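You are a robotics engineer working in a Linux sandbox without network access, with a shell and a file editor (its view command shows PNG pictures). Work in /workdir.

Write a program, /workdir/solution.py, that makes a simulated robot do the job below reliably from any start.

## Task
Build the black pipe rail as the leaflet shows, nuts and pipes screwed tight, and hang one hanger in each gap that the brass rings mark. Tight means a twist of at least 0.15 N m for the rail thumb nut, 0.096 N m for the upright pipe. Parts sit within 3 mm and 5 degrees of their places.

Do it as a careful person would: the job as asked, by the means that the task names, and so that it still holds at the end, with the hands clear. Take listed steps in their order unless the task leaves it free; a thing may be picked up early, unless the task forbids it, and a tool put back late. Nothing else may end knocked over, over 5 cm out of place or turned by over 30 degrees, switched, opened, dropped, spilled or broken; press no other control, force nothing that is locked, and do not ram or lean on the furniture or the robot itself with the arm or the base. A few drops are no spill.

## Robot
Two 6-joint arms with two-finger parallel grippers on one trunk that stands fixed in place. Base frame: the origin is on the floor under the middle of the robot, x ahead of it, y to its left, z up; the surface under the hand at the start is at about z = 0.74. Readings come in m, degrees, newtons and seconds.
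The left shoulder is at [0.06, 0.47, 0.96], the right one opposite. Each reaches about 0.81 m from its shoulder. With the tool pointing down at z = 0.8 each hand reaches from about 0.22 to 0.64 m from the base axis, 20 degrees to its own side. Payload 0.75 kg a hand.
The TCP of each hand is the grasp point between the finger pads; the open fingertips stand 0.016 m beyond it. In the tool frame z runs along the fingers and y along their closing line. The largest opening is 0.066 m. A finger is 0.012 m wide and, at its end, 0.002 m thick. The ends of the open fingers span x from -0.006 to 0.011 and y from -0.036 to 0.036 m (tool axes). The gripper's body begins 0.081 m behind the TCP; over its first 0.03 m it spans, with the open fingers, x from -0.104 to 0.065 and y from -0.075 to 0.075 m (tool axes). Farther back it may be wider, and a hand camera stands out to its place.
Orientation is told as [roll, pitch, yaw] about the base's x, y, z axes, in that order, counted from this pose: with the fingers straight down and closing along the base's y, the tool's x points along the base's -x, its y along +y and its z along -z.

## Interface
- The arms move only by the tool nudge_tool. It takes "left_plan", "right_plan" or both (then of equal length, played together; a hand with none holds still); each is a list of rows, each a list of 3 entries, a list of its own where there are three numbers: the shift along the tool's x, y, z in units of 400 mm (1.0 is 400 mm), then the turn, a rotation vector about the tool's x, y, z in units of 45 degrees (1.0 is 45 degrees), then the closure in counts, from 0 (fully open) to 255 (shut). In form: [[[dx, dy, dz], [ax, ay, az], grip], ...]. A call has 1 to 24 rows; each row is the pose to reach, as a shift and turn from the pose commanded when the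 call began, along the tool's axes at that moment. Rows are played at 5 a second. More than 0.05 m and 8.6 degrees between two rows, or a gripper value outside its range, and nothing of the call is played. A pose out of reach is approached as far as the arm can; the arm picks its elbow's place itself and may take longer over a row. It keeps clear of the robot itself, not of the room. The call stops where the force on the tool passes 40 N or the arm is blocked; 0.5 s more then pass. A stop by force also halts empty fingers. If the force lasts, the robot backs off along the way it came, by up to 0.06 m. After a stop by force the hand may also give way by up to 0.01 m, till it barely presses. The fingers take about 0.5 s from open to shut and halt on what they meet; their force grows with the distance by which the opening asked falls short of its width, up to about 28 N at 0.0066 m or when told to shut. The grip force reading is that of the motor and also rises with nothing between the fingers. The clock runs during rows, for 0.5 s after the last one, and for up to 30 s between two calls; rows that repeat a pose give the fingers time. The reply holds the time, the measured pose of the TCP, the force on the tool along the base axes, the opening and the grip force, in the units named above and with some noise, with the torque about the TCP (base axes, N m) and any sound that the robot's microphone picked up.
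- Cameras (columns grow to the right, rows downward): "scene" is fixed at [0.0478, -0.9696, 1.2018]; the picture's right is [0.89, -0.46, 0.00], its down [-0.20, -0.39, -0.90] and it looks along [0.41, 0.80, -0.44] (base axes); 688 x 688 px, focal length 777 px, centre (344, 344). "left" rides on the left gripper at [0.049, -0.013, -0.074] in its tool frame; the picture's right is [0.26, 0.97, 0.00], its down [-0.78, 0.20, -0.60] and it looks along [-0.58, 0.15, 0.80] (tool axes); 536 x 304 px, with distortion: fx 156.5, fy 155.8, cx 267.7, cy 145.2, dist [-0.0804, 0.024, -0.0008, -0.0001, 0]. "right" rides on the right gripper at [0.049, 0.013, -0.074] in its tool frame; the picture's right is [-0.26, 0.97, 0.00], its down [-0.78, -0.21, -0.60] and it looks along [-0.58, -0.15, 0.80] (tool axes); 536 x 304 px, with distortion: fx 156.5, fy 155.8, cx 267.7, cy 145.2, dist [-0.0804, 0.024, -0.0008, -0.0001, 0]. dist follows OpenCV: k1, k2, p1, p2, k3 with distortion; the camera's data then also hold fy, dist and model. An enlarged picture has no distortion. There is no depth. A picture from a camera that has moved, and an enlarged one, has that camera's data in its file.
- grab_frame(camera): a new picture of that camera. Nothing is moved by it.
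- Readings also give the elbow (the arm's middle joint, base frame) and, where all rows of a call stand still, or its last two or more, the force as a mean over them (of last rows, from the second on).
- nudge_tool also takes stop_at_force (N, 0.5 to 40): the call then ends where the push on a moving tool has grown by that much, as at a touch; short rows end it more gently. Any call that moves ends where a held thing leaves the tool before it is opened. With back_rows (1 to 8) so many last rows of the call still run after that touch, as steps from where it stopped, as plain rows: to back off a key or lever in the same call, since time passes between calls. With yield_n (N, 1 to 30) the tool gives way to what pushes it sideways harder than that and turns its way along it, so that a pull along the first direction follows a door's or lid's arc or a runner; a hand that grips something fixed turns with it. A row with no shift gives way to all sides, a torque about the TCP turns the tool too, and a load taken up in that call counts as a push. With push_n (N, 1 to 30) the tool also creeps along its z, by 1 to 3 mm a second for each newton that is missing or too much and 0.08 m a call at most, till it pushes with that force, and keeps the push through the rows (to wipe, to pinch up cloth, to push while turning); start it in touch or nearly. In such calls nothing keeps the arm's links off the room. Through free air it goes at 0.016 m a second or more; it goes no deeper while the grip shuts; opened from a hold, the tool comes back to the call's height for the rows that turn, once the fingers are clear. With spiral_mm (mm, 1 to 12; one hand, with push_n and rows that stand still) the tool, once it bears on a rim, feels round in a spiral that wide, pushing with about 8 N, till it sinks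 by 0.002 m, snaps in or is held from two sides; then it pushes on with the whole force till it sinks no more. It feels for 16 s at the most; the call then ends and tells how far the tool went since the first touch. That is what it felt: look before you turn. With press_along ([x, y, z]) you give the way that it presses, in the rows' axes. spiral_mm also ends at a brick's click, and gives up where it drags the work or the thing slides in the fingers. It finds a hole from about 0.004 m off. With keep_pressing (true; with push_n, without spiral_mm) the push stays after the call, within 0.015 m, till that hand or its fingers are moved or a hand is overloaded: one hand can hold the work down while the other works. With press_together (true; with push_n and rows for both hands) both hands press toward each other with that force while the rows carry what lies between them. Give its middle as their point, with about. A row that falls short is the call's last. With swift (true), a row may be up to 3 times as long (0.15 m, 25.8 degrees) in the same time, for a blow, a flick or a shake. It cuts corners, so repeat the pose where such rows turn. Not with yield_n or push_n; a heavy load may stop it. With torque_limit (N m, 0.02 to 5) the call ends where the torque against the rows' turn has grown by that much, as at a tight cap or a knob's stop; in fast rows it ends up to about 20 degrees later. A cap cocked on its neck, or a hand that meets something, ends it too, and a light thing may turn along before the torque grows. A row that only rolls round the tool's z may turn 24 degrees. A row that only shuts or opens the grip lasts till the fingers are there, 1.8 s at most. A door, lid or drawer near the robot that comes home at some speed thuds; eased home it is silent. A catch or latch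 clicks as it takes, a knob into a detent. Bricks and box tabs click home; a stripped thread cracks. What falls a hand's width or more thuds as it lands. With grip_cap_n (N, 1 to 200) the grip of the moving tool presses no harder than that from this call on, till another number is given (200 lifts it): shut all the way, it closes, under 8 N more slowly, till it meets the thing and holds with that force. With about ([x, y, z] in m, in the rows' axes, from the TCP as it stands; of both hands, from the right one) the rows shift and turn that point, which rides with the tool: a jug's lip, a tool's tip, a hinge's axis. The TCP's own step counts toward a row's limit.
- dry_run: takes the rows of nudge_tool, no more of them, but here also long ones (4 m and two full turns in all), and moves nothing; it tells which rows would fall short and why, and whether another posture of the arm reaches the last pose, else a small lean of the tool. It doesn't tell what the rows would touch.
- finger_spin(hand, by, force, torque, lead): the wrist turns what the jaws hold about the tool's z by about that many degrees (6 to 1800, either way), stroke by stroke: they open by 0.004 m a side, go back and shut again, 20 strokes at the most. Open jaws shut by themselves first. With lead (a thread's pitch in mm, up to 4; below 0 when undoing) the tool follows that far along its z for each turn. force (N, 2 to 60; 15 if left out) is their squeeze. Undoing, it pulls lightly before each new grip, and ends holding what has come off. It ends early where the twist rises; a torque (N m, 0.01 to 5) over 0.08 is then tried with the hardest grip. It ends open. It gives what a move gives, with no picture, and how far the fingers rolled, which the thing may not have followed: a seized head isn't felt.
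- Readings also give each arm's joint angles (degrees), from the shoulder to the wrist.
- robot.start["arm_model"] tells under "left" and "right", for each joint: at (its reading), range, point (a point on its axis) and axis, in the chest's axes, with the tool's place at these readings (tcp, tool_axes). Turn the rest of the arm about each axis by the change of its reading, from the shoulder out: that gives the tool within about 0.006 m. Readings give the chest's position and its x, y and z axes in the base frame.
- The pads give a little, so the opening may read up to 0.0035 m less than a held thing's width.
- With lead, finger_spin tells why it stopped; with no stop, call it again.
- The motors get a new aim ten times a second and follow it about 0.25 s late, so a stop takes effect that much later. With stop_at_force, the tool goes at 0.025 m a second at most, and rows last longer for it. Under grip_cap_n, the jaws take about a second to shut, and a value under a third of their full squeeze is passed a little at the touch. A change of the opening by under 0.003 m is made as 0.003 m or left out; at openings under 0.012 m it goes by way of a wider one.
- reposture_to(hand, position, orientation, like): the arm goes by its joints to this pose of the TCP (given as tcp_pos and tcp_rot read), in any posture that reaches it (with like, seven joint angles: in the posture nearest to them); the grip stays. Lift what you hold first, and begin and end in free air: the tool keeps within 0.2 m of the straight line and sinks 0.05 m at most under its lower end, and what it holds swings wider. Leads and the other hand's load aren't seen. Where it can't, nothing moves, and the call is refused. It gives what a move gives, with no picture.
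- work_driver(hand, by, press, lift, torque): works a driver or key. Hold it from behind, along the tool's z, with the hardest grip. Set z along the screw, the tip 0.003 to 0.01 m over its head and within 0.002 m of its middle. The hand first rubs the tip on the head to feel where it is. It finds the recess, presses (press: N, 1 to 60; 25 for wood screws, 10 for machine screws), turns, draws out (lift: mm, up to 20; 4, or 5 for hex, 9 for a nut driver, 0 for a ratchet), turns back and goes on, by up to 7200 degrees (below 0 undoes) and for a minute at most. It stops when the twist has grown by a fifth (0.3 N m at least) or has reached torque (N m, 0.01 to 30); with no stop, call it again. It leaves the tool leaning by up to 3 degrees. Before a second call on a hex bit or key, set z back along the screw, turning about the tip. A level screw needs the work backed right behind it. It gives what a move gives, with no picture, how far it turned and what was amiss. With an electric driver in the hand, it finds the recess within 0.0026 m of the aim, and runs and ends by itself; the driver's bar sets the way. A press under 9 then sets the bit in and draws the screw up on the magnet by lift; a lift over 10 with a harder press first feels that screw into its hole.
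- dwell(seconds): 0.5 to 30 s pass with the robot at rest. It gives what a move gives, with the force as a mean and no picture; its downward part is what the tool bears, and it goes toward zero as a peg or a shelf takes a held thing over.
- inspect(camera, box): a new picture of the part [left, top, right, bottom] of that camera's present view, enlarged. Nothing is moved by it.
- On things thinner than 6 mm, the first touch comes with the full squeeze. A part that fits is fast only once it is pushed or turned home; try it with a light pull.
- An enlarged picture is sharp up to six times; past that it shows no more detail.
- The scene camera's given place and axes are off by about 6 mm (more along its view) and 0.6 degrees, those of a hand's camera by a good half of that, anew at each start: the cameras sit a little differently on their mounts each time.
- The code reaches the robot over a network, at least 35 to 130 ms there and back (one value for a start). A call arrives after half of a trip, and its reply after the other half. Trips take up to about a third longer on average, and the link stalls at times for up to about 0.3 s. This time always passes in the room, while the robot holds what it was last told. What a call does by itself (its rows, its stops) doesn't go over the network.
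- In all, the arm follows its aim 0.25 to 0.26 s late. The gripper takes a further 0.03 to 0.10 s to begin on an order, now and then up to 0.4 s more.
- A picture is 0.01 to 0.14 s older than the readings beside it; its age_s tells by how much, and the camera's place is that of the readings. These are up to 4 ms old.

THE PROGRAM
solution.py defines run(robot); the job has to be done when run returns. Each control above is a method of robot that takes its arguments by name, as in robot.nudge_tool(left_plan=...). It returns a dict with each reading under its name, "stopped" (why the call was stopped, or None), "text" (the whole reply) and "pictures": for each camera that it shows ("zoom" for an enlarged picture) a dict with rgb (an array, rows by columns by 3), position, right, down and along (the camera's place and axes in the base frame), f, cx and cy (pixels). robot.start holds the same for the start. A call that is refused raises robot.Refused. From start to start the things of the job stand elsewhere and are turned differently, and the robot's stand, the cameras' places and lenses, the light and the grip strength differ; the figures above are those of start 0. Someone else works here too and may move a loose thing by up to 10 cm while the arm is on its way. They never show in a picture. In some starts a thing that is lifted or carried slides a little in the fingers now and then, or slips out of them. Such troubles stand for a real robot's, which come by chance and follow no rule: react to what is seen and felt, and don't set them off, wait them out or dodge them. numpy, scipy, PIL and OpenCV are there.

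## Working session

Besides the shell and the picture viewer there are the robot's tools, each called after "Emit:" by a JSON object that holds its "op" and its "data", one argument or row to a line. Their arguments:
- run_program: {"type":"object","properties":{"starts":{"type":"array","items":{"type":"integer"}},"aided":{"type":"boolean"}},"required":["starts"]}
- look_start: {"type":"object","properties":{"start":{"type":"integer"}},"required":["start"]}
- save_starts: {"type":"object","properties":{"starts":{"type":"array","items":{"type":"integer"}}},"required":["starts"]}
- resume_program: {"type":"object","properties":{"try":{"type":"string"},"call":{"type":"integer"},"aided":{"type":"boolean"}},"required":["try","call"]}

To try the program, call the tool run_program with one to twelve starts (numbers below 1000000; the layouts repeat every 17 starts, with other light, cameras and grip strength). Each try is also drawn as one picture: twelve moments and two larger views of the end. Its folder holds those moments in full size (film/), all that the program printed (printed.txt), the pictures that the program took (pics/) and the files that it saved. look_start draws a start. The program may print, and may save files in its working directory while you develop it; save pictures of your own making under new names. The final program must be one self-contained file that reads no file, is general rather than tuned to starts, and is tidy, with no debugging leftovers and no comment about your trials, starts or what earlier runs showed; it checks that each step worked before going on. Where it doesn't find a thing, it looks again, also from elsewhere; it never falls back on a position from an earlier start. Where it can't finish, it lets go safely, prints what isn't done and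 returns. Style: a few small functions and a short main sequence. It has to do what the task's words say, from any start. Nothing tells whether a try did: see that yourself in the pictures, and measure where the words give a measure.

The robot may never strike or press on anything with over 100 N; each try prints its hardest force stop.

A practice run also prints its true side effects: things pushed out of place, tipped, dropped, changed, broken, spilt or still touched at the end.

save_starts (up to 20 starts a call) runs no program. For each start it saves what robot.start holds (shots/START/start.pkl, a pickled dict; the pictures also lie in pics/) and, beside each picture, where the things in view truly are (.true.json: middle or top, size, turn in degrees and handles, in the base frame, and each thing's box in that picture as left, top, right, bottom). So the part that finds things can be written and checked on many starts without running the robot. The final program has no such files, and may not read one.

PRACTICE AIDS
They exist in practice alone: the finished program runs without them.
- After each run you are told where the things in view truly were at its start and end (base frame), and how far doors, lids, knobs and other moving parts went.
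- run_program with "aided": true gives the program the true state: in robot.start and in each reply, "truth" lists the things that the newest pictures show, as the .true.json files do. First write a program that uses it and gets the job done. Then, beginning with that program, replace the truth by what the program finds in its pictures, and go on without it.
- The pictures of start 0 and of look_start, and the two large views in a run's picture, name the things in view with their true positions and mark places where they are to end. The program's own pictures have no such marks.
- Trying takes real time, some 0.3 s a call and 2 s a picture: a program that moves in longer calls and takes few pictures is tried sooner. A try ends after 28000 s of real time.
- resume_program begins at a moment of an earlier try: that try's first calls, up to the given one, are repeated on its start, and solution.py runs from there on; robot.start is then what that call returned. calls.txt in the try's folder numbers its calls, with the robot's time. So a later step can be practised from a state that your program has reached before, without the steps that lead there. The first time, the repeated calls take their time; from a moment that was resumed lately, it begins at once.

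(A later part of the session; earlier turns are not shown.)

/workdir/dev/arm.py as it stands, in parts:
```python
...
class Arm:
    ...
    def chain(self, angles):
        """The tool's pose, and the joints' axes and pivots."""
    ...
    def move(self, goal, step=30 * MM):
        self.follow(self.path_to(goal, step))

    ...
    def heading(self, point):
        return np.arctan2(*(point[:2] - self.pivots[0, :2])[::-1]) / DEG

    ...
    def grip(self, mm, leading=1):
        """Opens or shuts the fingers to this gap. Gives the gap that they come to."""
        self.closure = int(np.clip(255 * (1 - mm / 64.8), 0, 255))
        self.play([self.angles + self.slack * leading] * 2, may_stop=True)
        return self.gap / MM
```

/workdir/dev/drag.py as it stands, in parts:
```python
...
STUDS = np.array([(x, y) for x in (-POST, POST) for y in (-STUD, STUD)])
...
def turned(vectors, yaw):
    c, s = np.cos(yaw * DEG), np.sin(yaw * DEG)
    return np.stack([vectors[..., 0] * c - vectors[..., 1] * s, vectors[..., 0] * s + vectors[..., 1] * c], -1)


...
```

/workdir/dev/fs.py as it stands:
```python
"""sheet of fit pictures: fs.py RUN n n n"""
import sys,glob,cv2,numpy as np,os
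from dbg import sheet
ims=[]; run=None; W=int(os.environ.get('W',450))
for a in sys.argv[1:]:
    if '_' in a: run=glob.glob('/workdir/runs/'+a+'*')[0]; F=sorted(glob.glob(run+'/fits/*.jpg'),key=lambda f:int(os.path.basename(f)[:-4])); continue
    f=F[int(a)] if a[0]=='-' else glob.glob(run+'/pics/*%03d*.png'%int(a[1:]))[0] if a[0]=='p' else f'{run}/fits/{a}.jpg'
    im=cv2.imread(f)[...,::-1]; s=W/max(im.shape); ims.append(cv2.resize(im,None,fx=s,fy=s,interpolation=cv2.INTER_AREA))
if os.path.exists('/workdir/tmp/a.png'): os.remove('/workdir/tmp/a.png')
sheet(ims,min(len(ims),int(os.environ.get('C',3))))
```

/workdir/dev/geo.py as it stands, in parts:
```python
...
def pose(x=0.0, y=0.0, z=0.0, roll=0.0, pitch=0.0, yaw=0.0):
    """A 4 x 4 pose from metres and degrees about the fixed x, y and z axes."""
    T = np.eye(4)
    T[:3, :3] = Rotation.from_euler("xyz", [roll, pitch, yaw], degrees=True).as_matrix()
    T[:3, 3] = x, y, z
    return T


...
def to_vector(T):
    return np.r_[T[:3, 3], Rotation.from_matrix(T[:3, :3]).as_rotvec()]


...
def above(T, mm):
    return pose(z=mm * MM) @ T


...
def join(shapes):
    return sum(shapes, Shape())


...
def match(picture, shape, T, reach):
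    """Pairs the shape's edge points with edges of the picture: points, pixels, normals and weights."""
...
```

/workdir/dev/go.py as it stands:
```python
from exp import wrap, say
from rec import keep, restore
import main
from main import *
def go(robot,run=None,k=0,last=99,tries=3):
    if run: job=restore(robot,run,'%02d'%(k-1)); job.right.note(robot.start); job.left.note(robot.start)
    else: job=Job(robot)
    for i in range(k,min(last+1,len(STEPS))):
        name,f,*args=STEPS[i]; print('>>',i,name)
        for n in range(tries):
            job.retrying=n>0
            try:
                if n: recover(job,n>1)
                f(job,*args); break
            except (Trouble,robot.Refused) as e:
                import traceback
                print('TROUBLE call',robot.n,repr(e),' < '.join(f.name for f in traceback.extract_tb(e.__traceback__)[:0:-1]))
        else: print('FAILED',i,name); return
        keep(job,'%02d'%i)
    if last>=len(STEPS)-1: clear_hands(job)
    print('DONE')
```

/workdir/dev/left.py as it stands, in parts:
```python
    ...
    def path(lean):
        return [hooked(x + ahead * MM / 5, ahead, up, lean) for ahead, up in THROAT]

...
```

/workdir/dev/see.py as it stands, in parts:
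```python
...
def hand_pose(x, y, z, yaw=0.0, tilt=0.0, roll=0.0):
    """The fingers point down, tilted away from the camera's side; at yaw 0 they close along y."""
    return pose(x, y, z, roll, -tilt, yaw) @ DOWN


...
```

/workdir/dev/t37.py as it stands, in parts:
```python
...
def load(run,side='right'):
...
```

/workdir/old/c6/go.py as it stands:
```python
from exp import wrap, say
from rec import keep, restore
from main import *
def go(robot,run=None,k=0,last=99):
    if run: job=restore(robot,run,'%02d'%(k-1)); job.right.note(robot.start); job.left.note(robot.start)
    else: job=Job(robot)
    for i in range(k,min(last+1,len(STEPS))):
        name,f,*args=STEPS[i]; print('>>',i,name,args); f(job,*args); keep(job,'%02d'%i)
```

```bash
cd /workdir/runs; echo ======150; sed -n '1,45p' 042_start150/out.txt | cut -c1-200; echo ======148; sed -n '1,10p;84,116p' 042_start148/out.txt | cut -c1-200
```

```text
======150
>> 0 finding the base
cal 11 [0.25 0.47 1.04] [-1.8  -0.05 -0.29  4.67  0.62 -2.73  1.37  0.65  3.19 -0.39  0.16  0.13] [27.4 19.  -0.1 -1.5]
survey b(433,-509) c(489,-352) c(458,-418) c(295,-508 -0.1) f(381,-344) f(383,-436) n(271,-216) n(304,-329) n(307,-456) n(305,-413) p(547,-341) p(542,-429)
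== 00: call 104 t=116 cpu=36 18:51
>> 1 sliding the base within the right hand's reach
base [ 0.48 -0.09] 96 off 0.357 plan 222222222111112222222222222
  ! 112 row 3 (right hand): the held thing left the tool
  pulled [75. -1. -7.] [2.6 3.  0.2] gap 0.0083 0.0
base [ 0.48 -0.09] 95 off 0.358 plan 2222222222211111122222222222
  ! 129 row 4 (right hand): the held thing left the tool
  pulled [72.  4.  1.] [1.5 0.9 1.2] gap 0.0092 0.0
base [ 0.48 -0.09] 96 off 0.353 plan 222222222000002222222222222
  ! 145 row 3 (right hand): the held thing left the tool
  pulled [74.  2. -3.] [1.7 1.  0.4] gap 0.0076 0.0
base [ 0.48 -0.09] 97 off 0.347 plan 222222221111122222222222222
  ! 163 row 3 (right hand): the held thing left the tool
  pulled [79. -1. -5.] [ 1.2  1.4 -0.2] gap 0.0079 0.0
base [ 0.48 -0.09] 97 off 0.349 plan 2222222222211111122222222222
  ! 179 row 3 (right hand): the held thing left the tool
  pulled [77.  1. -3.] [1.  2.1 0.1] gap 0.0076 0.0
base [ 0.47 -0.09] 97 off 0.345 plan 22222222222000003333333333333
  ! 195 row 3 (right hand): the held thing left the tool
  pulled [79.  2. -4.] [2.2 1.5 0.9] gap 0.0073 0.0
base [ 0.48 -0.09] 97 off 0.349 plan 2222222220000022222222222222
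  ! 213 row 3 (right hand): the held thing left the tool
  pulled [77.  3. -2.] [1.7 1.4 0.1] gap 0.0089 0.0
base [ 0.48 -0.09] 97 off 0.349 plan 2222222220000033333333333333
  ! 231 row 3 (right hand): the held thing left the tool
  pulled [77.  1. -4.] [1.9 0.5 0.4] gap 0.0083 0.0
base [ 0.48 -0.09] 97 off 0.350 plan 2222222222211111122222222222
  ! 249 row 3 (right hand): the held thing left the tool
  pulled [76.  1. -4.] [2.6 1.7 0.8] gap 0.0079 0.0
base [ 0.48 -0.09] 97 off 0.352 plan 222222222000002222222222222
  ! 266 row 3 (right hand): the held thing left the tool
  pulled [74.  1. -3.] [1.8 0.5 0.3] gap 0.0086 0.0
base [ 0.48 -0.09] 97 off 0.352 plan 222222222000002222222222222
  ! 282 row 3 (right hand): the held thing left the tool
  pulled [78.  3. -1.] [1.2 1.2 1.1] gap 0.0079 0.0
base [ 0.48 -0.09] 96 off 0.356 plan 222222222000002222222222222
  ! 298 row 3 (right hand): the held thing left the tool
  pulled [75.  2. -2.] [1.8 0.1 0.8] gap 0.0089 0.0
base [ 0.48 -0.09] 96 off 0.357 plan 2222222222000002222222222222
  ! 315 row 3 (right hand): the held thing left the tool
  pulled [75.  2. -2.] [1.4 0.9 0.8] gap 0.0086 0.0
base [ 0.48 -0.09] 96 off 0.357 plan 2222222222000002222222222222
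======148
>> 0 finding the base
cal 12 [0.24 0.43 0.68] [ 1.19  0.38 -0.6  -2.88 -0.14  1.09  5.06  0.98 -5.75  0.21  0.39 -0.12] [ 9.4 -9.6  0.7 -0.1]
survey b(424,-563) c(473,-447) c(498,-495) c(284,-562 0.0) f(375,-400) f(375,-492) n(278,-292) n(298,-511) n(298,-468) n(297,-381) p(537,-397) p(541,-489)
== 00: call 103 t=114 cpu=34 18:51
>> 1 sliding the base within the right hand's reach
base [ 0.42 -0.17] 6 off 0.044 plan 333
  pulled [ 2.  3. -3.] [10.7  7.7 -4.2] gap 0.0076 0.008
base [ 0.39 -0.2 ] 0 off 0.000 plan 
== 01: call 118 t=145 cpu=43 18:52
>> 2 a flange
  regrip 0.69 [0.2 0.2 0.2][-1.2 -1.5  1.3] free 0.16
  regrip 0.71 [0.5 0.8 0.3][-1.1 -1.2  0.6]   ! 606 row 15 T
[0.3, 0.37, 0.27, 0.25, 0.3, 0.11]
  regrip 0.75 [0.1 0.9 0.2][-0.   1.2 -0.2] [0.21, 0.21, 0.06, 0.12]
  regrip 0.75 [0.7 0.1 0.1][-0.1  0.7 -0.2] [0.32, 0.19, 0.14, 0.07]
  regrip 0.73 [0.8 0.3 0.2][-0.4  1.   0.1]   ! 654 row 3 T
  ! 657 row 2 (right hand): the held thing left the tool
[0.26, 0.03]
TROUBLE call 662 Trouble('the nut is not where it was left') regrip < screw < fit_part
survey b(424,-563) c(473,-447) c(498,-495) c(284,-561 0.0) n(298,-511) n(259,-174) n(511,-225) p(537,-397) p(541,-489)
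nut [-0.3 -0.4 -0.8 -0.5  0.2 -0. ] 0.83 drift [-6.8 -2.4  0.8]
  regrip 0.66 [0.4 0.2 0.2][-0.7  0.1 -1.1]   ! 742 row 3 T
[0.27, 0.29, 0.29, 0.11]
  regrip 0.74 [0.8 0.2 0.3][-1.2 -0.6 -1.2] [0.23, 0.39, 0.37, 0.15]
  post [-0.7  3.4 -0.3 -0.1  0.1 -0.6] 0.73
nut [-0.2 -0.3 -0.4 -0.1  0.2  0. ] 0.84 drift [-7.8 -0.3  0.2]
== 06: call 766 t=1035 cpu=70 19:08
>> 7 a thumb nut
take nut [ 509.7 -226.5  767.5] [-1.9 -0.8  0.2 -0.  -0.1  0. ] 0.77
  lower 14.8 left -0.2 owed -0.9 dF -0.4 [1.1 0.2 0.2]
  ! 783 row 9 (right hand): the arm was blocked
TROUBLE call 783 Trouble('stopped in row 9 (right hand): the arm was blocked') play < follow < move < travel < carry < enter < put < fit_part
  ! 784 heard: thud, thud, thud
survey b(424,-563) c(473,-447) c(495,-493) n(295,-511) p(541,-399)
survey b(424,-563) c(473,-447) c(495,-493) n(295,-511) p(541,-399)
survey b(424,-563) c(473,-447) c(495,-493) n(295,-511) p(541,-399)
  post [-8.5 -2.5 -0.6  0.  -0.  -0.1] 0.19
  post [ -9.2 -14.   -0.2   0.    0.    8.2] 0.16
TROUBLE call 909 Trouble('the base is not where it was') refit_base < part_at < fit_part
TROUBLE call 930 Trouble('the base is not to be seen') find_base < recover
FAILED 7 a thumb nut
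```

```bash
cd /workdir/runs; echo ======154; sed -n '1,28p;140,175p' 042_start154/out.txt | cut -c1-200; cat ../dev/exp.py ../dev/rec.py ../dev/showlog.py
```

```text
======154
>> 0 finding the base
cal 13 [0.21 0.38 0.64] [ 0.11  0.02 -0.19 -0.08 -1.15  0.28  5.98 -0.84 -2.98  0.18 -0.04  0.02] [ 3.   3.3  0.4 -0.3]
survey b(475,-563) c(561,-269) c(512,-505) f(427,-400) f(428,-492) n(335,-273) n(331,-463) n(351,-512) n(350,-381) p(592,-402) p(592,-489)
== 00: call 112 t=118 cpu=39 18:51
>> 1 sliding the base within the right hand's reach
base [ 0.48 -0.13] 9 off 0.119 plan 33333333
take nut [ 335.5 -272.4  740. ] [-0.4  0.8 -0.5  0.   0.3 -0. ] 0.84
  lower 9.9 left -0.4 owed -1.4 dF 1.3 [1.1 0.4 0.3]
  lower 5.7 left 1.4 owed 2.6 dF 6.0 [0.9 1.4 0.2]
take collar [ 560.9 -269.8  740.2] [-0.9 -0.2  0.3 -0.1 -0.3 -0. ] 0.88
  lower 7.1 left -2.1 owed -1.2 dF -2.3 [1.2 2.1 0.4]
  lower 8.8 left 0.2 owed -1.4 dF 1.5 [2.7 0.2 0.5]
  ! 173 row 3 (right hand): the held thing left the tool
  pulled [45. 55. -8.] [-0.4 -2.1  0.2] gap 0.01 0.0
base [ 0.48 -0.13] 9 off 0.120 plan 33333333
  ! 192 row 3 (right hand): the held thing left the tool
  pulled [48. 60. -6.] [ 0.9  2.2 -0.6] gap 0.01 0.0
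base [ 0.49 -0.13] 9 off 0.125 plan 22222221111
  ! 211 row 4 (right hand): the held thing left the tool
  pulled [35. 62. -4.] [-3.8 -2.8 -0.2] gap 0.0102 0.0
base [ 0.49 -0.13] 10 off 0.125 plan 03333333
  pulled [ 8. -2. -2.] [10.2  5.1 -5. ] gap 0.005 0.0052
base [ 0.47 -0.13] 8 off 0.111 plan 3333333
  ! 246 row 3 (right hand): the held thing left the tool
  pulled [48. 60. -8.] [0.5 2.5 0.7] gap 0.0094 0.0
base [ 0.48 -0.13] 9 off 0.115 plan 33333333
  ! 264 row 3 (right hand): the held thing left the tool
  pulled [38. 68. -3.] [0.2 0.1 0.8] gap 0.01 0.0
  regrip 0.76 [0.4 0.6 0.2][-0.1 -0.9 -1.8]   ! 1079 row 16 T
[0.39, 0.41, 0.2, 0.49, 0.49, 0.23]
  regrip 0.77 [0.9 0.9 0. ][ 0.1 -0.1 -1.9] [0.25, 0.38, 0.51, 0.4]
nut [ 0.2  0.6 -0.7 -0.4 -0.7  0. ] 0.86 drift [ 0.4 -1.1 -1.4]
== 07: call 1110 t=1636 cpu=90 19:19
>> 8 a pipe
take pipe [ 590.8 -399.8  744.9] [-1.5  2.7  1.  -0.1 -0.3 -0. ] 0.70
  lower 30.5 left -0.3 owed -1.6 dF -2.8 [2.5 0.3 0.4]
  ! 1136 row 5 (right hand): the held thing left the tool
TROUBLE call 1136 Trouble('stopped in row 5 (right hand): the held thing left the tool') play < follow < move < seize < take < put < fit_part
survey b(475,-563) c(395,-175) c(511,-505) p(592,-401) p(592,-489)
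  post [-0.6 -0.4  1.4  0.  -0.  -0. ] 0.76
pipe [-4.2 -0.9  0.1  0.5 -0.2  0. ] 0.18 drift [ 0.7 -1.7 -1.7]
take pipe [ 590.6 -399.6  745. ] [-1.6  1.9  1.  -0.1 -0.4  0. ] 0.71
  lower 33.2 left 0.3 owed 1.5 dF 0.0 [1.  0.3 0.1]
  inhand [ 4.8  0.9  3.4  0.4 -2.3 -0. ] 0.89 0.016
  at [ 0.1  0.3 13.7  0.   0.1 -0. ]
  lower 9.7 left 8.0 owed 5.2 dF 9.2 [1.1 8.  0.6]
  inhand [-0.2 -1.  -0.  -0.5  0.1 -0.1] 0.81 0.016
  in [ 2.8 -0.8 11.5 -0.5 -0.5 -0.1]
  inhand [ 2.3 -0.2  0.3 -0.1 -1.  -0. ] 0.89 0.016
  at [-2.6  5.2 11.7  0.3  0.2  0.4]
  lower 7.6 left 7.5 owed 9.4 dF -1.6 [4.  7.5 1. ]
  inhand [-4.4  2.1  3.3  0.8  1.5  0.1] 0.58 0.016
  in [ 0.9  5.  14.5  0.9  0.6  0.2]
  inhand [-1.3  0.3 -2.7  0.3  1.1  0. ] 0.90 0.016
  at [ 0.1 -0.2 11.6 -0.2  0.  -0. ]
  lower 7.6 left 7.7 owed 9.5 dF 8.0 [0.6 7.7 0.7]
  inhand [-10.2  -2.9  -1.1  -1.1   5.4  -0.1] 0.50 0.016
  in [-8.3 -2.3 10.2 -0.7  4.8 -0.3]
TROUBLE call 1315 Refused('row 1 steps farther than a row can; nothing moved') _answer < call < g < play < follow < move < travel < carry < enter < put < fit_part
TROUBLE call 1319 Refused('row 1 steps farther than a row can; nothing moved') _answer < call < g < play < follow < move < travel < put_back < recover
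FAILED 8 a pipe
"""dev helpers for aided experiments"""
from arm import *
from dbg import draw, sheet, U, pickle, fit_dims
from rec import Rec
import traceback
ERR={0:[-0.1,-0.01,0.15,0.04,0.39,-0.93,0.82,1.7,4.65,-0.07,0.54,0],4:[-0.43,0.41,-0.22,-0.3,1.4,-0.29,0.34,1.83,-3.7,0.15,-0.11,0],13:[1.74,0.49,-0.43,-4.36,0.04,3.27,-2.98,-1.5,-1.64,0.18,0.13,0]}
def start_no():
    import os; return int(os.getcwd().split('start')[-1].split('_')[0])
def known(a):
    e=np.array(ERR[start_no()],float); e[6:]/=U; a.errors=e
def truth(r,n): return [pose(*t['centre'][:2],t['foot_top_z'][0],yaw=t['yaw']) for t in r['truth'] if t['name']==n]
def wrap(f):
    def run(robot):
        import contextlib
        robot=Rec(robot)
        with open('out.txt','w',buffering=1) as o, contextlib.redirect_stdout(o):
            try: f(robot)
            except Exception as e: print('EXC',' < '.join(f'{f.name}:{f.lineno}' for f in traceback.extract_tb(e.__traceback__)[:0:-1]),repr(e))
        robot.save(); print(open('out.txt').read().strip().split('\n')[-1][:200])
    return run
def shot(pic,items,name):
    cv2.imwrite(f'dbg_{name}.png',draw(pic,items,name,sc=1)[...,::-1])
def find(a,shape,guess,span=8,turns=(0,),spread=(5,5,3,.5,.5,3),name=None,pts=None):
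    p=a.look(apply(guess,shape.edges[:,0]) if pts is None else pts,span*MM)
    T=search([p],shape,guess,(span,span,0),turns); T,s=refine([p],shape,T,spread)
    print('find',name,to_vector(inv(guess)@T)*U,'%.2f'%s)
    if name: shot(p,[(shape,T)],name)
    return T
def upright(T): return pose(*T[:3,3],yaw=yaw_of(T))
def say(a,t=""): print(t,(a.tool[:3,3]*1e3).round(1),"F",a.reply[a.side+"_force"],"M",a.reply[a.side+"_moment"],"gap",a.gap,a.reply["stopped"],[l for l in a.reply["text"].split("\n") if not l.startswith(("left","right","chest","time","stopped"))] or "")
def scene(robot,P,size):
    z=robot.start['pictures']['scene']; d=P-z['position']; Z=d@z['along']; x,y=z['cx']+z['f']*(d@z['right'])/Z,z['cy']+z['f']*(d@z['down'])/Z; h=z['f']*size/2/Z
    robot.inspect(camera='scene',box=[int(max(x-h,0)),int(max(y-h,0)),int(min(x+h,688)),int(min(y+h,688))])
def hold(z,yaw=0,x=-0.0025): return pose(z=z*MM,yaw=yaw)@DOWN@pose(x,0,-0.016)
def pick(a,shape,T,G,gap,name,turns=(0,)):
    a.grip(gap); a.move(pose(z=0.1)@T@G); a.move(pose(z=0.035)@T@G)
    T=upright(find(a,shape,T,name=name,turns=turns,spread=(5,5,2,.3,.3,3)))
    a.arrive(T@G,(1,1,1)); print('miss',a.miss(T@G)); a.grip(0); say(a,'grip')
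    H=inv(a.tool)@T; a.move(pose(z=0.05)@a.tool,10*MM)
    return inhand(a,shape,H,name+'h')
def inhand(a,shape,H,name):
    T=a.tool@H; p=a.look(apply(T,shape.edges[:,0]),4*MM); T,s=refine([p],shape,a.tool@H,(2,2,1,2,2,2)); shot(p,[(shape,T)],name)
    print('inhand',to_vector(inv(a.tool@H)@T)*U,'%.2f'%s); return inv(a.tool)@T
def show_plan(O,path,name='plan'):
    from see import AREA,CELL
    im=np.repeat(255-120*O[...,None],3,2).astype(np.uint8).copy()
    for k,T in enumerate(path):
        c=(apply(T,[(.17,.07,0),(-.17,.07,0),(-.17,-.07,0),(.17,-.07,0)])[:,:2]-AREA[0,0])/CELL
        if k%3==0 or k==len(path)-1: cv2.polylines(im,[c[:,::-1].astype(np.int32)],True,(255,0,0) if k==len(path)-1 else (0,0,255) if k==0 else (0,180,0),1)
    im=im[::-1,::-1][:,160:480].copy()
    if name: cv2.imwrite(f'dbg_{name}.png',im[...,::-1])
    return im
"""dev helper: wraps the robot, keeps a log of calls in log.pkl, fit pictures in fits/, and job states for resuming"""
import time, pickle, os, cv2, numpy as np
from dbg import draw
class Rec:
    def __init__(s,robot):
        s._r=robot; s.log=[]; s.start=robot.start; s.Refused=robot.Refused; s.tag=None; s.n=0; s.t=0; s.note=''
        s._add('start',{},robot.start); os.makedirs('fits',exist_ok=True); s.fits=open('fits.txt','w')
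    def _add(s,name,kw,r):
        e={k:v for k,v in r.items() if k not in('pictures','truth')}
        if s.tag is not None or name=='start': e['pictures']={c:dict(p) for c,p in r.get('pictures',{}).items()}
        s.log.append((name,kw,e,s.tag)); s.t=r.get('time',s.t)
        odd=[l for l in r.get('text','').split('\n') if l and not l.startswith(("left","right","chest","time","stops so"))]
        if name!='inspect' and name!='start' and odd: print('  !',s.n,' '.join(odd).replace('; the commanded pose is now the measured one','').replace('stopped in row','row').replace(' (right hand): the torque grew by the amount asked',' T')[:200])
    def seen(s,picture,shape,T,share,k=0):
        im=draw(picture,[(shape,T)],'%d %.2f'%(s.n+k,share),sc=1); cv2.imwrite('fits/%d.jpg'%(s.n+k),im[...,::-1])
        print(s.n+k,len(shape.edges),(T[:3,3]*1e3).round(1),'%.2f'%share,file=s.fits,flush=True)
    def __getattr__(s,name):
        if name.startswith('_'): raise AttributeError(name)
        f=getattr(s._r,name)
        def g(**kw):
            r=f(**kw); s.n+=1; s._add(name,kw,r); return r
        return g
    def save(s): pickle.dump(s.log,open('log.pkl','wb'))
    def __reduce__(s): return (int,(s.n,))
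def keep(job,label):
    r=job.right.robot; pickle.dump(job,open(f'state_{label}.pkl','wb')); print(f'== {label}: call {r.n} t={r.t:.0f} cpu={time.process_time():.0f} {time.strftime("%H:%M")}',flush=True)
def restore(robot,run,label):
    job=pickle.load(open(f'/workdir/runs/{run}/state_{label}.pkl','rb')); robot.n=job.right.robot; open('off','w').write(str(robot.n))
    job.right.robot=job.left.robot=robot; return job
def rebuilt(job,brace=True):
    from task import BASE,FLANGE,NUT,PIPE,COLLAR,BRACE,pose,POST,STUD,SEAT,MM
    S=BASE
    for e in(1,-1): S=S+FLANGE.at(pose(e*POST,0,SEAT))+NUT.at(pose(e*POST,STUD,SEAT+5*MM))+NUT.at(pose(e*POST,-STUD,SEAT+5*MM))+PIPE.at(pose(e*POST,0,SEAT+6*MM))+COLLAR.at(pose(e*POST,0,SEAT+17*MM))
    job.built=S+BRACE.at(pose(z=SEAT+37*MM))
import pickle,sys,glob,numpy as np
run=glob.glob('/workdir/runs/'+sys.argv[1]+'*')[0]; a,b=int(sys.argv[2]),int(sys.argv[3]); side=sys.argv[4] if len(sys.argv)>4 else 'right'
L=pickle.load(open(run+'/log.pkl','rb')); off=int(open(run+'/off').read()) if glob.glob(run+'/off') else 0
for k,(n,kw,r,tag) in enumerate(L):
    if a<=k+off<=b and side+'_tcp_pos' in r:
        p=kw.get(side+'_plan'); e='%d rows '%len(p)+' '.join('%.1f'%(400*v) for v in p[-1][0]) if p else n
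        print(k+off,e,'|',*(np.array(r[side+'_tcp_pos'])*1e3).round(1),'F',*r[side+'_force'],'M',*r[side+'_moment'],'g',r[side+'_finger_gap'],(r['stopped'] or '')[:50])
```

```bash
cd /workdir/runs; awk '$1>=1205' 042_start154/fits.txt | head -60; cd ../dev; python showlog.py 042_start154 1225 1262 | cut -c1-150
```

```text
1206 200 [ 627.  -693.7  744. ] 0.04
1207 200 [ 234.5 -534.4  744.4] 0.05
1211 232 [ 415.8 -240.3  761.3] 0.43
1212 232 [ 416.1 -149.3  764.6] 0.32
1216 1152 [ 399.1 -196.   760.5] 0.76
1217 52 [ 519.8 -198.7  767.8] 0.18
1223 52 [ 590.6 -399.6  745. ] 0.71
1245 52 [ 576.8 -239.   801.4] 0.89
1246 52 [ 576.8 -239.   801.4] 0.89
1245 1152 [ 399.3 -196.   760.7] 0.82
1246 1152 [ 399.3 -196.   760.7] 0.82
1263 52 [ 527.1 -197.2  779.4] 0.81
1264 52 [ 527.1 -197.2  779.4] 0.81
1272 52 [ 570.5 -239.9  802.5] 0.89
1273 52 [ 570.5 -239.9  802.5] 0.89
1272 1152 [ 399.2 -196.1  761. ] 0.81
1273 1152 [ 399.2 -196.1  761. ] 0.81
1291 52 [ 522.6 -193.2  782.7] 0.58
1292 52 [ 522.6 -193.2  782.7] 0.58
1300 52 [ 569.7 -245.6  792.5] 0.90
1301 52 [ 569.7 -245.6  792.5] 0.90
1300 1152 [ 399.3 -195.9  760.6] 0.83
1301 1152 [ 399.3 -195.9  760.6] 0.83
1314 52 [ 518.1 -203.8  778. ] 0.50
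1315 52 [ 518.1 -203.8  778. ] 0.50
1225 5 rows 1.0 -8.7 44.2 | 589.0 -400.2 913.4 F 0.9 0.2 3.2 M -0.13 0.09 -0.1 g 0.055 
1226 1 rows 0.8 1.8 3.5 | 587.7 -400.4 909.9 F 1.7 0.5 3.9 M -0.03 0.12 -0.02 g 0.055 
1227 1 rows -0.8 -0.6 3.5 | 587.9 -400.4 905.5 F 1.0 0.4 4.1 M -0.02 0.12 -0.02 g 0.055 
1228 1 rows -0.6 -0.6 3.5 | 587.6 -400.5 901.6 F 1.6 0.8 3.4 M 0.03 0.11 -0.04 g 0.055 
1229 1 rows -0.9 -0.5 3.5 | 587.8 -400.4 897.8 F -2.1 -0.2 1.7 M 0.0 0.11 -0.01 g 0.055 
1230 1 rows -0.7 -0.6 3.5 | 589.8 -400.1 895.0 F 2.6 0.8 3.3 M 0.02 0.11 -0.06 g 0.055 
1231 1 rows 1.4 -0.9 3.5 | 588.2 -400.6 889.8 F 5.0 0.7 2.7 M 0.01 0.1 -0.15 g 0.055 
1232 1 rows -0.3 -0.4 3.5 | 588.3 -401.1 888.0 F 2.8 1.4 2.9 M 0.03 0.11 -0.11 g 0.055 
1233 1 rows -0.2 0.1 3.5 | 588.0 -401.3 884.8 F -1.5 0.2 2.3 M 0.03 0.01 0.09 g 0.055 
1234 1 rows -0.5 0.3 3.5 | 588.6 -401.1 882.0 F -0.5 0.3 2.6 M -0.01 0.12 0.08 g 0.055 
1235 1 rows 0.2 0.1 2.3 | 589.4 -401.2 880.6 F 1.3 0.4 3.2 M -0.01 0.1 0.04 g 0.055 
1236 2 rows 0.0 -0.0 -0.0 | 588.1 -401.6 877.7 F 3.9 1.2 4.6 M 0.0 0.04 0.06 g 0.016 
1237 5 rows -1.4 0.3 -55.7 | 586.7 -401.6 912.8 F 0.4 1.1 -7.0 M 0.03 -0.1 0.06 g 0.016 
1238 1 rows 2.0 -0.2 -25.0 | 584.9 -401.9 939.5 F 0.4 -0.5 -4.8 M 0.02 -0.09 -0.05 g 0.016 
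1239 9 rows 63.9 252.5 14.8 | 523.5 -148.8 938.9 F -17.2 -10.9 -5.3 M 0.06 -0.05 -0.08 g 0.016 
1240 dwell | 523.9 -148.9 939.4 F -15.5 -10.4 -4.8 M 0.09 -0.06 -0.08 g 0.016 
1242 4 rows 1.2 -101.5 0.4 | 574.7 -241.5 933.1 F 1.0 1.1 -2.3 M 0.03 -0.07 -0.08 g 0.016 
1243 dwell | 573.9 -242.3 934.0 F -8.5 -4.8 -4.1 M 0.08 -0.07 -0.06 g 0.016 
1247 3 rows 24.1 58.3 -12.0 | 524.9 -202.8 943.4 F 17.7 9.3 1.2 M -0.13 0.06 0.1 g 0.016 
1248 5 rows -0.1 3.7 44.6 | 524.6 -200.0 912.8 F 2.4 0.9 2.1 M 0.0 0.1 0.1 g 0.016 
1249 5 rows -0.1 1.2 -0.0 | 525.0 -200.4 911.5 F 4.7 2.9 0.8 M -0.02 0.08 0.08 g 0.016 
1250 5 rows 0.1 0.8 -0.7 | 522.6 -197.2 910.2 F 3.6 1.4 1.9 M 0.02 0.13 0.14 g 0.016 
1251 5 rows -0.1 -0.9 -1.1 | 525.3 -199.7 912.2 F 7.9 4.4 6.6 M -0.16 0.2 0.09 g 0.016 
1252 5 rows 0.3 0.5 -0.2 | 521.3 -198.0 910.5 F 8.6 5.1 1.3 M 0.01 0.11 0.1 g 0.016 
1253 5 rows -0.7 -0.9 -1.0 | 523.2 -199.1 914.8 F 1.8 -0.3 2.6 M 0.02 0.14 0.12 g 0.016 
1254 5 rows -0.4 -0.1 0.8 | 523.0 -199.6 912.1 F 3.9 1.8 3.0 M 0.08 0.01 0.11 g 0.016 
1255 5 rows -0.5 0.0 -0.3 | 524.6 -198.2 916.0 F 1.9 0.2 2.1 M 0.02 0.15 0.12 g 0.016 
1256 5 rows 0.2 -0.2 1.3 | 525.5 -199.8 913.6 F 0.7 -0.5 2.1 M 0.04 0.1 0.11 g 0.016 
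1257 5 rows 0.3 0.6 0.3 | 525.0 -199.0 912.3 F 6.4 2.4 6.8 M 0.05 -0.07 0.1 g 0.016 
1258 5 rows 0.3 0.2 -0.2 | 522.2 -197.3 911.3 F 2.5 0.8 1.6 M 0.01 0.04 0.15 g 0.016 
1259 5 rows -0.3 -1.0 -0.6 | 524.3 -198.6 914.0 F 3.3 1.8 1.6 M 0.0 0.08 0.12 g 0.016 
1260 1 rows 0.1 -1.4 3.5 | 523.9 -198.8 912.3 F 10.7 6.4 8.8 M -0.09 0.25 0.04 g 0.016 
1261 1 rows -0.3 -0.2 3.5 | 524.8 -198.1 912.3 F 9.7 5.3 10.8 M -0.14 0.22 0.01 g 0.016 
1262 dwell | 524.9 -198.0 912.3 F 8.3 4.9 10.1 M -0.09 0.2 -0.01 g 0.016 
```

```bash
cd /workdir/dev; python showlog.py 042_start147 833 858 | cut -c1-150; python - <<'E'
import pickle
L=pickle.load(open('/workdir/runs/042_start147/log.pkl','rb'))
for k in (838,842,850,854): print(k,L[k][0],L[k][2]['text'][:900].replace('\n',' | ')) if 'right_tcp_rot' not in L[k][2] else print(k,L[k][2]['right_tcp_pos'],L[k][2]['right_tcp_rot'],L[k][2]['right_joint angles'],L[k][2]['right_elbow'])
L=pickle.load(open('/workdir/runs/042_start152/log.pkl','rb'))
for k in (460,465,470,477): 
  if 'right_tcp_rot' in L[k][2]: print(k,L[k][2]['right_tcp_pos'],L[k][2]['right_tcp_rot'],L[k][2]['right_joint angles'],L[k][2]['right_elbow'])
E
cat > /workdir/dev/t41.py <<'E'
import glob,re,numpy as np
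from drag import *
rows=[]
for d in sorted(glob.glob('/workdir/runs/04[012]*')):
    try: L=open(d+'/out.txt').read().split('\n')
    except: continue
    step=None
    for l in L:
        if l.startswith('>>'): step=l.split()[1]
        m=re.match(r'base \[\s*(\S+)\s+(\S+)\s*\] (\S+) off \S+ plan (\d*)',l)
        if m and m[4]: x,y,a=map(float,m.groups()[:3]); h=int(m[4][0])
        if l.startswith('  pulled') and step=='1':
            p=np.array([x,y])+turned(STUDS[h],a); g=l.split('gap')[1].split()
            rows.append((norm(p-(0.06,-0.47)),float(g[0])*1e3,float(g[1])*1e3,d[-3:]))
for r in sorted(rows): print('%.3f %.1f %.1f %s'%r,end=' | ')
E
python t41.py
```

```text
833 5 rows -3.2 -5.8 -126.4 | 260.7 -170.2 970.8 F 0.2 0.4 -3.7 M 0.07 0.04 0.04 g 0.0364 
834 13 rows 302.7 -14.5 -1.0 | 224.1 -464.9 967.8 F 4.3 1.7 1.5 M -0.06 -0.12 -0.08 g 0.0364 
835 6 rows 7.8 9.5 164.4 | 219.4 -459.5 819.0 F 2.2 0.0 2.7 M -0.05 0.06 -0.04 g 0.0364 
836 dwell | 219.3 -459.3 818.5 F 0.5 -0.7 2.5 M -0.05 0.06 -0.07 g 0.0364 
838 2 rows -14.7 4.8 -1.6 | 228.8 -456.0 818.4 F -4.6 -0.3 0.5 M -0.04 0.09 -0.05 g 0.0364 
839 6 rows 16.1 -5.3 24.8 | 226.4 -458.0 811.6 F 0.5 3.2 2.8 M 0.03 0.02 -0.13 g 0.0364 
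840 6 rows 7.0 -1.8 27.1 | 229.2 -458.4 805.0 F 1.2 -2.1 3.7 M 0.0 0.07 0.08 g 0.0364 
841 6 rows 5.1 -0.6 9.7 | 231.3 -457.3 805.0 F -0.5 1.5 3.6 M -0.01 0.03 -0.07 g 0.0364 
842 6 rows 5.3 -0.7 7.3 | 231.1 -456.7 804.0 F 0.7 3.2 2.7 M -0.05 0.05 -0.03 g 0.0364 
843 6 rows 5.4 -0.9 6.8 | 231.7 -457.2 804.3 F 1.0 1.5 3.4 M -0.09 0.09 -0.03 g 0.0364 
844 6 rows 5.9 -0.7 6.5 | 231.0 -457.5 803.9 F 1.3 0.2 3.3 M -0.04 0.05 0.05 g 0.0364 
845 6 rows 5.8 -0.4 6.1 | 230.9 -458.3 804.6 F 1.0 0.2 1.6 M -0.06 0.1 0.07 g 0.0364 
846 6 rows 6.1 -0.1 5.9 | 231.1 -458.4 804.9 F 0.9 1.8 3.6 M -0.02 0.05 -0.07 g 0.0364 
847 6 rows 6.5 0.0 5.8 | 231.2 -459.2 804.8 F 0.8 1.3 2.6 M -0.04 0.1 -0.05 g 0.0364 
848 6 rows 6.7 0.5 5.4 | 231.6 -458.8 804.4 F 2.1 -0.1 1.9 M -0.04 0.07 0.1 g 0.0364 
849 6 rows 6.9 0.2 4.8 | 231.1 -457.6 804.6 F 1.5 1.4 2.9 M -0.05 0.07 -0.03 g 0.0364 
850 6 rows 6.9 0.0 4.6 | 231.9 -458.2 805.2 F 1.4 -0.1 4.4 M -0.01 0.08 0.04 g 0.0364 
851 2 rows 8.0 1.9 -0.6 | 230.3 -458.2 804.6 F 2.2 -1.6 2.0 M 0.0 0.03 0.05 g 0.0364 
852 2 rows 6.5 -1.2 -0.2 | 230.2 -458.2 804.5 F 1.0 -0.4 2.3 M -0.03 0.01 0.04 g 0.0364 
853 2 rows 6.4 -1.1 -0.2 | 230.0 -458.2 804.5 F 2.0 -1.1 2.2 M -0.01 0.04 0.04 g 0.0364 
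854 2 rows 6.2 -0.9 -0.1 | 229.9 -458.2 804.4 F 2.2 -1.4 3.0 M 0.0 0.04 0.05 g 0.0364 
855 nudge_tool | 229.6 -458.2 804.5 F 0.5 -0.2 2.8 M -0.04 0.06 0.04 g 0.0364 
856 nudge_tool | 229.4 -458.2 804.4 F 1.3 -0.8 1.8 M 0.03 0.07 0.04 g 0.0364 
857 nudge_tool | 229.3 -458.2 804.3 F 0.1 -1.2 1.6 M 0.02 0.02 0.02 g 0.0364 
858 nudge_tool | 229.2 -458.2 804.3 F 0.9 -0.7 1.7 M 0.0 0.05 0.04 g 0.0364 
838 [0.2288, -0.456, 0.8184] [0.0, -1.8, 2.2] [4.9, -12.3, 0.0, 158.0, -0.2, 32.5, 2.8] [0.0541, -0.4701, 1.266]
842 [0.2311, -0.4567, 0.804] [-0.4, -1.8, 2.4] [5.0, -7.7, 0.0, 158.4, -1.0, 27.7, 3.4] [0.0788, -0.4682, 1.265]
850 [0.2319, -0.4582, 0.8052] [-0.5, -1.6, 2.2] [4.6, -7.9, 0.0, 158.1, -1.2, 28.2, 3.3] [0.078, -0.4688, 1.2649]
854 [0.2299, -0.4582, 0.8044] [-0.5, -1.4, 2.2] [4.6, -7.8, 0.0, 158.4, -1.1, 28.2, 3.3] [0.078, -0.4688, 1.2649]
460 [0.239, -0.4172, 0.8228] [-2.1, 0.4, 177.2] [14.5, -9.8, 0.0, 154.1, 3.2, 34.7, -165.4] [0.0671, -0.468, 1.2659]
465 [0.2478, -0.418, 0.8184] [-2.8, 1.1, 176.5] [13.2, -7.8, 0.0, 153.3, 4.3, 32.6, -167.0] [0.0779, -0.466, 1.265]
470 [0.2514, -0.4202, 0.8186] [-2.9, 1.3, 176.2] [12.2, -7.4, 0.0, 152.8, 4.5, 32.6, -167.9] [0.0799, -0.4661, 1.265]
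477 [0.2435, -0.4371, 0.8187] [0.4, 0.3, 173.8] [10.7, -8.3, 0.0, 153.8, -0.9, 34.3, -162.4] [0.075, -0.4671, 1.265]
0.361 5.0 5.3 153 | 0.371 5.3 5.3 147 | 0.379 5.1 5.1 149 | 0.392 5.2 5.3 144 | 0.407 5.1 5.1 149 | 0.412 5.1 5.1 151 | 0.426 5.0 5.2 154 | 0.429 5.0 5.3 145 | 0.432 5.3 5.3 153 | 0.432 5.3 5.3 147 | 0.452 6.8 6.8 151 | 0.460 5.0 5.2 154 | 0.496 5.1 5.1 149 | 0.516 5.1 5.3 151 | 0.528 5.9 5.9 147 | 0.542 5.6 5.6 147 | 0.545 7.8 7.6 153 | 0.567 6.5 6.7 153 | 0.569 7.0 7.2 146 | 0.585 5.9 5.5 153 | 0.586 6.4 5.9 145 | 0.590 7.6 8.0 148 | 0.597 8.0 7.0 154 | 0.604 7.6 7.3 147 | 0.612 7.4 7.4 144 | 0.618 7.5 7.3 151 | 0.619 7.5 8.1 149 | 0.629 7.9 0.0 150 | 0.629 7.0 0.0 151 | 0.644 6.7 6.7 145 | 0.649 10.2 0.0 154 | 0.655 9.4 0.0 154 | 0.660 7.3 0.0 150 | 0.664 10.0 0.0 154 | 0.664 10.0 0.0 154 | 0.664 10.0 0.0 154 | 0.664 9.2 0.0 154 | 0.667 7.6 0.0 150 | 0.667 7.9 0.0 150 | 0.667 7.9 0.0 150 | 0.667 7.9 0.0 150 | 0.667 8.3 0.0 150 | 0.667 8.6 0.0 150 | 0.667 8.9 0.0 150 | 0.668 7.6 0.0 150 | 0.668 7.9 0.0 150 | 0.668 8.3 0.0 150 | 0.668 8.6 0.0 150 | 0.668 8.9 0.0 150 | 0.668 8.9 0.0 150 | 0.669 9.2 0.0 150 | 
```

```bash
cd /workdir/dev; W=400 C=3 python fs.py 042_start154 1245 1246 1263 1264 1291 1292; cat > /workdir/solution.py <<'E'
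import sys; sys.path.insert(0,'/workdir/dev')
from go import *
import time
@wrap
def run(robot):
    a=Arm(robot,'right')
    a.move(hand_pose(0.3,-0.46,0.95))
    def dry(goal):
        start=a.angles+a.slack
        origin=inv(a.chain(start-a.sag(start))[0])
        steps=[to_vector(origin@T) for T in (above(goal,60),goal)]
        rows=[[list(s[:3]/0.4),list(s[3:]/DEG/45),0] for s in steps]
        return robot._r.dry_run(right_plan=rows)
    r=dry(hand_pose(0.226,-0.463,0.768,0)); print({k:v for k,v in r.items() if k!='pictures'})
    r=dry(hand_pose(0.4,-0.463,0.768,0)); print({k:v for k,v in r.items() if k!='pictures'})
    r=dry(hand_pose(0.24,-0.42,0.768,170)); print(r['text'])
    r=dry(hand_pose(0.24,-0.42,0.768,90)); print(r['text'])
    r=dry(hand_pose(0.24,-0.2,0.768,0)); print(r['text'])
    print(a.limits)
E
```

```text
(no output)
```

View /workdir/tmp/a.png

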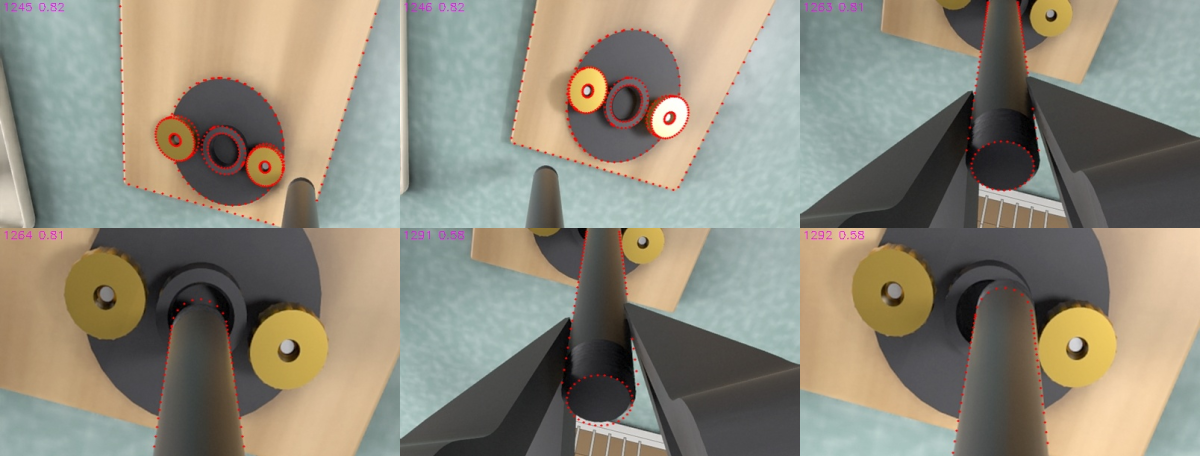

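Emit:
{"op": "run_program", "data": {
  "starts": [147]
}}

```text
start 147: the program ran to its end; ended at 2 s after 6 calls; force stops 0; side effects: none; picture: runs/043_start147/film.png
truly, at the start (base frame, m): oak base middle [0.391, -0.106, 0.761], turned -84.0 degrees; pipe flange middle [0.327, -0.355, 0.752], turned -92.0 degrees; brass collar middle [0.267, -0.281, 0.75], turned 89.0 degrees; pipe flange middle [0.323, -0.447, 0.752], turned -92.0 degrees; brass collar middle [0.42, -0.423, 0.754], turned -82.0 degrees; oak brace middle [0.368, -0.521, 0.763], turned -2.0 degrees; top rail middle [0.365, 0.314, 0.765], turned 3.0 degrees; small hanger middle [0.246, 0.19, 0.796], turned 3.0 degrees; small hanger middle [0.279, 0.192, 0.796], turned 3.0 degrees; small hanger middle [0.313, 0.194, 0.796], turned 3.0 degrees; small hanger middle [0.347, 0.195, 0.796], turned 3.0 degrees; small hanger middle [0.381, 0.197, 0.796], turned 3.0 degrees; small hanger middle [0.415, 0.199, 0.796], turned 3.0 degrees; rail thumb nut middle [0.251, -0.333, 0.754], turned -92.0 degrees; rail thumb nut middle [0.249, -0.376, 0.754], turned -92.0 degrees; upright pipe middle [0.49, -0.362, 0.819], turned -92.0 degrees
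truly, at the end (base frame, m): oak base middle [0.391, -0.106, 0.761], turned -84.0 degrees; pipe flange middle [0.327, -0.355, 0.752], turned -92.0 degrees; brass collar middle [0.267, -0.281, 0.75], turned 89.0 degrees; pipe flange middle [0.323, -0.447, 0.752], turned -92.0 degrees; brass collar middle [0.42, -0.423, 0.754], turned -82.0 degrees; oak brace middle [0.368, -0.521, 0.763], turned -2.0 degrees; top rail middle [0.365, 0.314, 0.765], turned 3.0 degrees; small hanger middle [0.246, 0.19, 0.796], turned 3.0 degrees; small hanger middle [0.279, 0.192, 0.796], turned 3.0 degrees; small hanger middle [0.313, 0.194, 0.796], turned 3.0 degrees; small hanger middle [0.347, 0.195, 0.796], turned 3.0 degrees; small hanger middle [0.381, 0.197, 0.796], turned 3.0 degrees; small hanger middle [0.415, 0.199, 0.796], turned 3.0 degrees; rail thumb nut middle [0.251, -0.333, 0.754], turned -92.0 degrees; rail thumb nut middle [0.249, -0.376, 0.754], turned -92.0 degrees; upright pipe middle [0.49, -0.362, 0.819], turned -92.0 degrees
 [-175.  175.]]
```

```bash
cd /workdir; cat runs/043_start147/out.txt | cut -c1-900
```

```text
{'stopped': None, 'text': "right hand would fall short: row 2 (row 2: the arm would meet the robot's body; short by 0.036 m and 0.0 degrees; no clear posture reaches the last pose from here; it does with the tool turned by [-11.0, 11.0, 0.0] degrees about the base axes)", 'right hand would fall short': "row 2 (row 2: the arm would meet the robot's body; short by 0.036 m and 0.0 degrees; no clear posture reaches the last pose from here; it does with the tool turned by [-11.0, 11.0, 0.0] degrees about the base axes)"}
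{'stopped': None, 'text': 'every row is in reach', 'every row is in reach': ''}
right hand would fall short: row 2 (row 2: the arm would meet the robot's body; short by 0.047 m and 0.0 degrees; no clear posture reaches the last pose from here; it does with the tool turned by [-9.0, 12.0, 0.0] degrees about the base axes)
right hand would fall short: row 2 (row 2: the arm would meet the robot's body; short by 0.031 m and 0.0 degrees; no clear posture reaches the last pose from here; it does with the tool turned by [-11.0, 11.0, 0.0] degrees about the base axes)
every row is in reach
[[-175.  175.]
 [-104.   70.]
 [   2.  178.]
 [-175.  175.]
 [-105.  126.]
 [-175.  175.]]
```

```bash
cd /workdir; cat > /workdir/solution.py <<'E'
import sys; sys.path.insert(0,'/workdir/dev')
from go import *
import re
@wrap
def run(robot):
    a=Arm(robot,'right')
    a.move(hand_pose(0.3,-0.46,0.95)); a.grip(36)
    def dry(goal):
        start=a.angles+a.slack
        origin=inv(a.chain(start-a.sag(start))[0])
        steps=[to_vector(origin@T) for T in (above(goal,80),goal)]
        rows=[[list(s[:3]/0.4),list(s[3:]/DEG/45),a.closure] for s in steps]
        t=robot._r.dry_run(right_plan=rows)['text']
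        m=re.findall(r'short by (\S+) m',t)
        return ('%2d'%(float(m[-1])*1e3)+('' if 'body' in t else '?')) if m else ' .'
    for lean in (0,10,20):
      for y in (-0.55,-0.47,-0.40,-0.33,-0.2):
        o=[]
        for x in (0.2,0.215,0.23,0.245,0.26,0.275):
            h=a.heading(np.array([x,y]))
            r=[dry(pose(x,y,0.768,pitch=lean,yaw=h)@pose(yaw=yaw)@DOWN) for yaw in (0,45,90,150,-90)]
            o.append(' '.join(r))
            if set(r)=={' .'}: break
        print(lean,y,' | '.join(o))
E
```

```text
(no output)
```

Emit:
{"op": "run_program", "data": {
  "starts": [147]
}}

```text
start 147: the program ran to its end; ended at 30 s after 347 calls; force stops 0; side effects: none; picture: runs/044_start147/film.png
truly, at the start (base frame, m): oak base middle [0.391, -0.106, 0.761], turned -84.0 degrees; pipe flange middle [0.327, -0.355, 0.752], turned -92.0 degrees; brass collar middle [0.267, -0.281, 0.75], turned 89.0 degrees; pipe flange middle [0.323, -0.447, 0.752], turned -92.0 degrees; brass collar middle [0.42, -0.423, 0.754], turned -82.0 degrees; oak brace middle [0.368, -0.521, 0.763], turned -2.0 degrees; top rail middle [0.365, 0.314, 0.765], turned 3.0 degrees; small hanger middle [0.246, 0.19, 0.796], turned 3.0 degrees; small hanger middle [0.279, 0.192, 0.796], turned 3.0 degrees; small hanger middle [0.313, 0.194, 0.796], turned 3.0 degrees; small hanger middle [0.347, 0.195, 0.796], turned 3.0 degrees; small hanger middle [0.381, 0.197, 0.796], turned 3.0 degrees; small hanger middle [0.415, 0.199, 0.796], turned 3.0 degrees; rail thumb nut middle [0.251, -0.333, 0.754], turned -92.0 degrees; rail thumb nut middle [0.249, -0.376, 0.754], turned -92.0 degrees; upright pipe middle [0.49, -0.362, 0.819], turned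 -92.0 degrees
truly, at the end (base frame, m): oak base middle [0.391, -0.106, 0.761], turned -84.0 degrees; pipe flange middle [0.327, -0.355, 0.752], turned -92.0 degrees; brass collar middle [0.267, -0.281, 0.75], turned 89.0 degrees; pipe flange middle [0.323, -0.447, 0.752], turned -92.0 degrees; brass collar middle [0.42, -0.423, 0.754], turned -82.0 degrees; oak brace middle [0.368, -0.521, 0.763], turned -2.0 degrees; top rail middle [0.365, 0.314, 0.765], turned 3.0 degrees; small hanger middle [0.246, 0.19, 0.796], turned 3.0 degrees; small hanger middle [0.279, 0.192, 0.796], turned 3.0 degrees; small hanger middle [0.313, 0.194, 0.796], turned 3.0 degrees; small hanger middle [0.347, 0.195, 0.796], turned 3.0 degrees; small hanger middle [0.381, 0.197, 0.796], turned 3.0 degrees; small hanger middle [0.415, 0.199, 0.796], turned 3.0 degrees; rail thumb nut middle [0.251, -0.333, 0.754], turned -92.0 degrees; rail thumb nut middle [0.249, -0.376, 0.754], turned -92.0 degrees; upright pipe middle [0.49, -0.362, 0.819], turned -92.0 degrees
20 -0.2 81 77 45 66? 62 | 31 30  . 65?  . |  .  .  . 64?  . |  .  .  . 63?  . |  .  .  . 61?  . |  .  .  . 61?  .
```

```bash
cd /workdir; cat runs/044_start147/out.txt | cut -c1-900; grep -h survey runs/04[012]*/out.txt | grep -o '[nc](2[0-6][0-9],-[0-9]*[^)]*)' | sort | uniq | tr '\n' ' '
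```

```text
0 -0.55 71 76 81 73 75 | 43 26 64 46 64 |  .  . 38 34 37 |  .  .  .  .  .
0 -0.47 69  8 11  9  8 | 51 66 75 75 76 | 27 27 60 54 62 |  .  . 11 44 25 |  .  .  . 23  . |  .  .  .  .  .
0 -0.4 68 80 75 74 79 | 44 50 65 54 65 |  .  . 41 45 45 |  .  .  . 32  . |  .  .  .  .  .
0 -0.33 79 77 66 32? 79 | 47 45 41 31? 47 |  .  .  . 31?  . |  .  .  . 30?  . |  .  .  . 29?  . |  .  .  . 29?  .
0 -0.2 80 75 59 54? 72 | 49 45 36 53? 32 |  .  .  . 52?  . |  .  .  . 51?  . |  .  .  . 51?  . |  .  .  . 51?  .
10 -0.55 69 42 81 70 69 | 20  . 32 32 29 |  .  .  .  .  .
10 -0.47 45 81 81 72 81 | 17 22 50 38 51 |  .  . 12 26 21 |  .  .  .  .  .
10 -0.4 67 80 71 35 81 |  . 35 30 25 33 |  .  .  .  5  . |  .  .  .  .  .
10 -0.33  4 80 61 38? 80 | 30 26 27 37? 30 |  .  .  . 35?  . |  .  .  . 34?  . |  .  .  . 34?  . |  .  .  . 33?  .
10 -0.2 82 74 53 61? 69 | 41 38 18 60? 20 |  .  .  . 59?  . |  .  .  . 58?  . |  .  .  . 57?  . |  .  .  . 56?  .
20 -0.55 81  9 78 75 64 |  .  .  .  .  .
20 -0.47  5 79 77 40 77 |  .  .  .  5  7 |  .  .  .  .  .
20 -0.4 72 78 75  . 78 |  .  .  .  .  .
20 -0.33 81 80 53 42? 79 |  .  .  . 41?  . |  .  .  . 39?  . |  .  .  . 38?  . |  .  .  . 37?  . |  .  .  . 36?  .
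20 -0.2 81 77 45 66? 62 | 31 30  . 65?  . |  .  .  . 64?  . |  .  .  . 63?  . |  .  .  . 61?  . |  .  .  . 61?  .
n(222,-323) n(222,-324) n(226,-463) n(228,-264) n(228,-265) n(230,-254) n(232,-549) n(237,-345) n(239,-421) n(240,-420) n(243,-205) n(244,-504) n(245,-504) n(249,-197) n(250,-377) n(253,-334) n(255,-286) n(257,-417) n(258,-461) n(259,-174) n(260,-333) n(261,-419) n(261,-462) n(263,-422) n(267,-217) n(267,-471) n(269,-328) 
```

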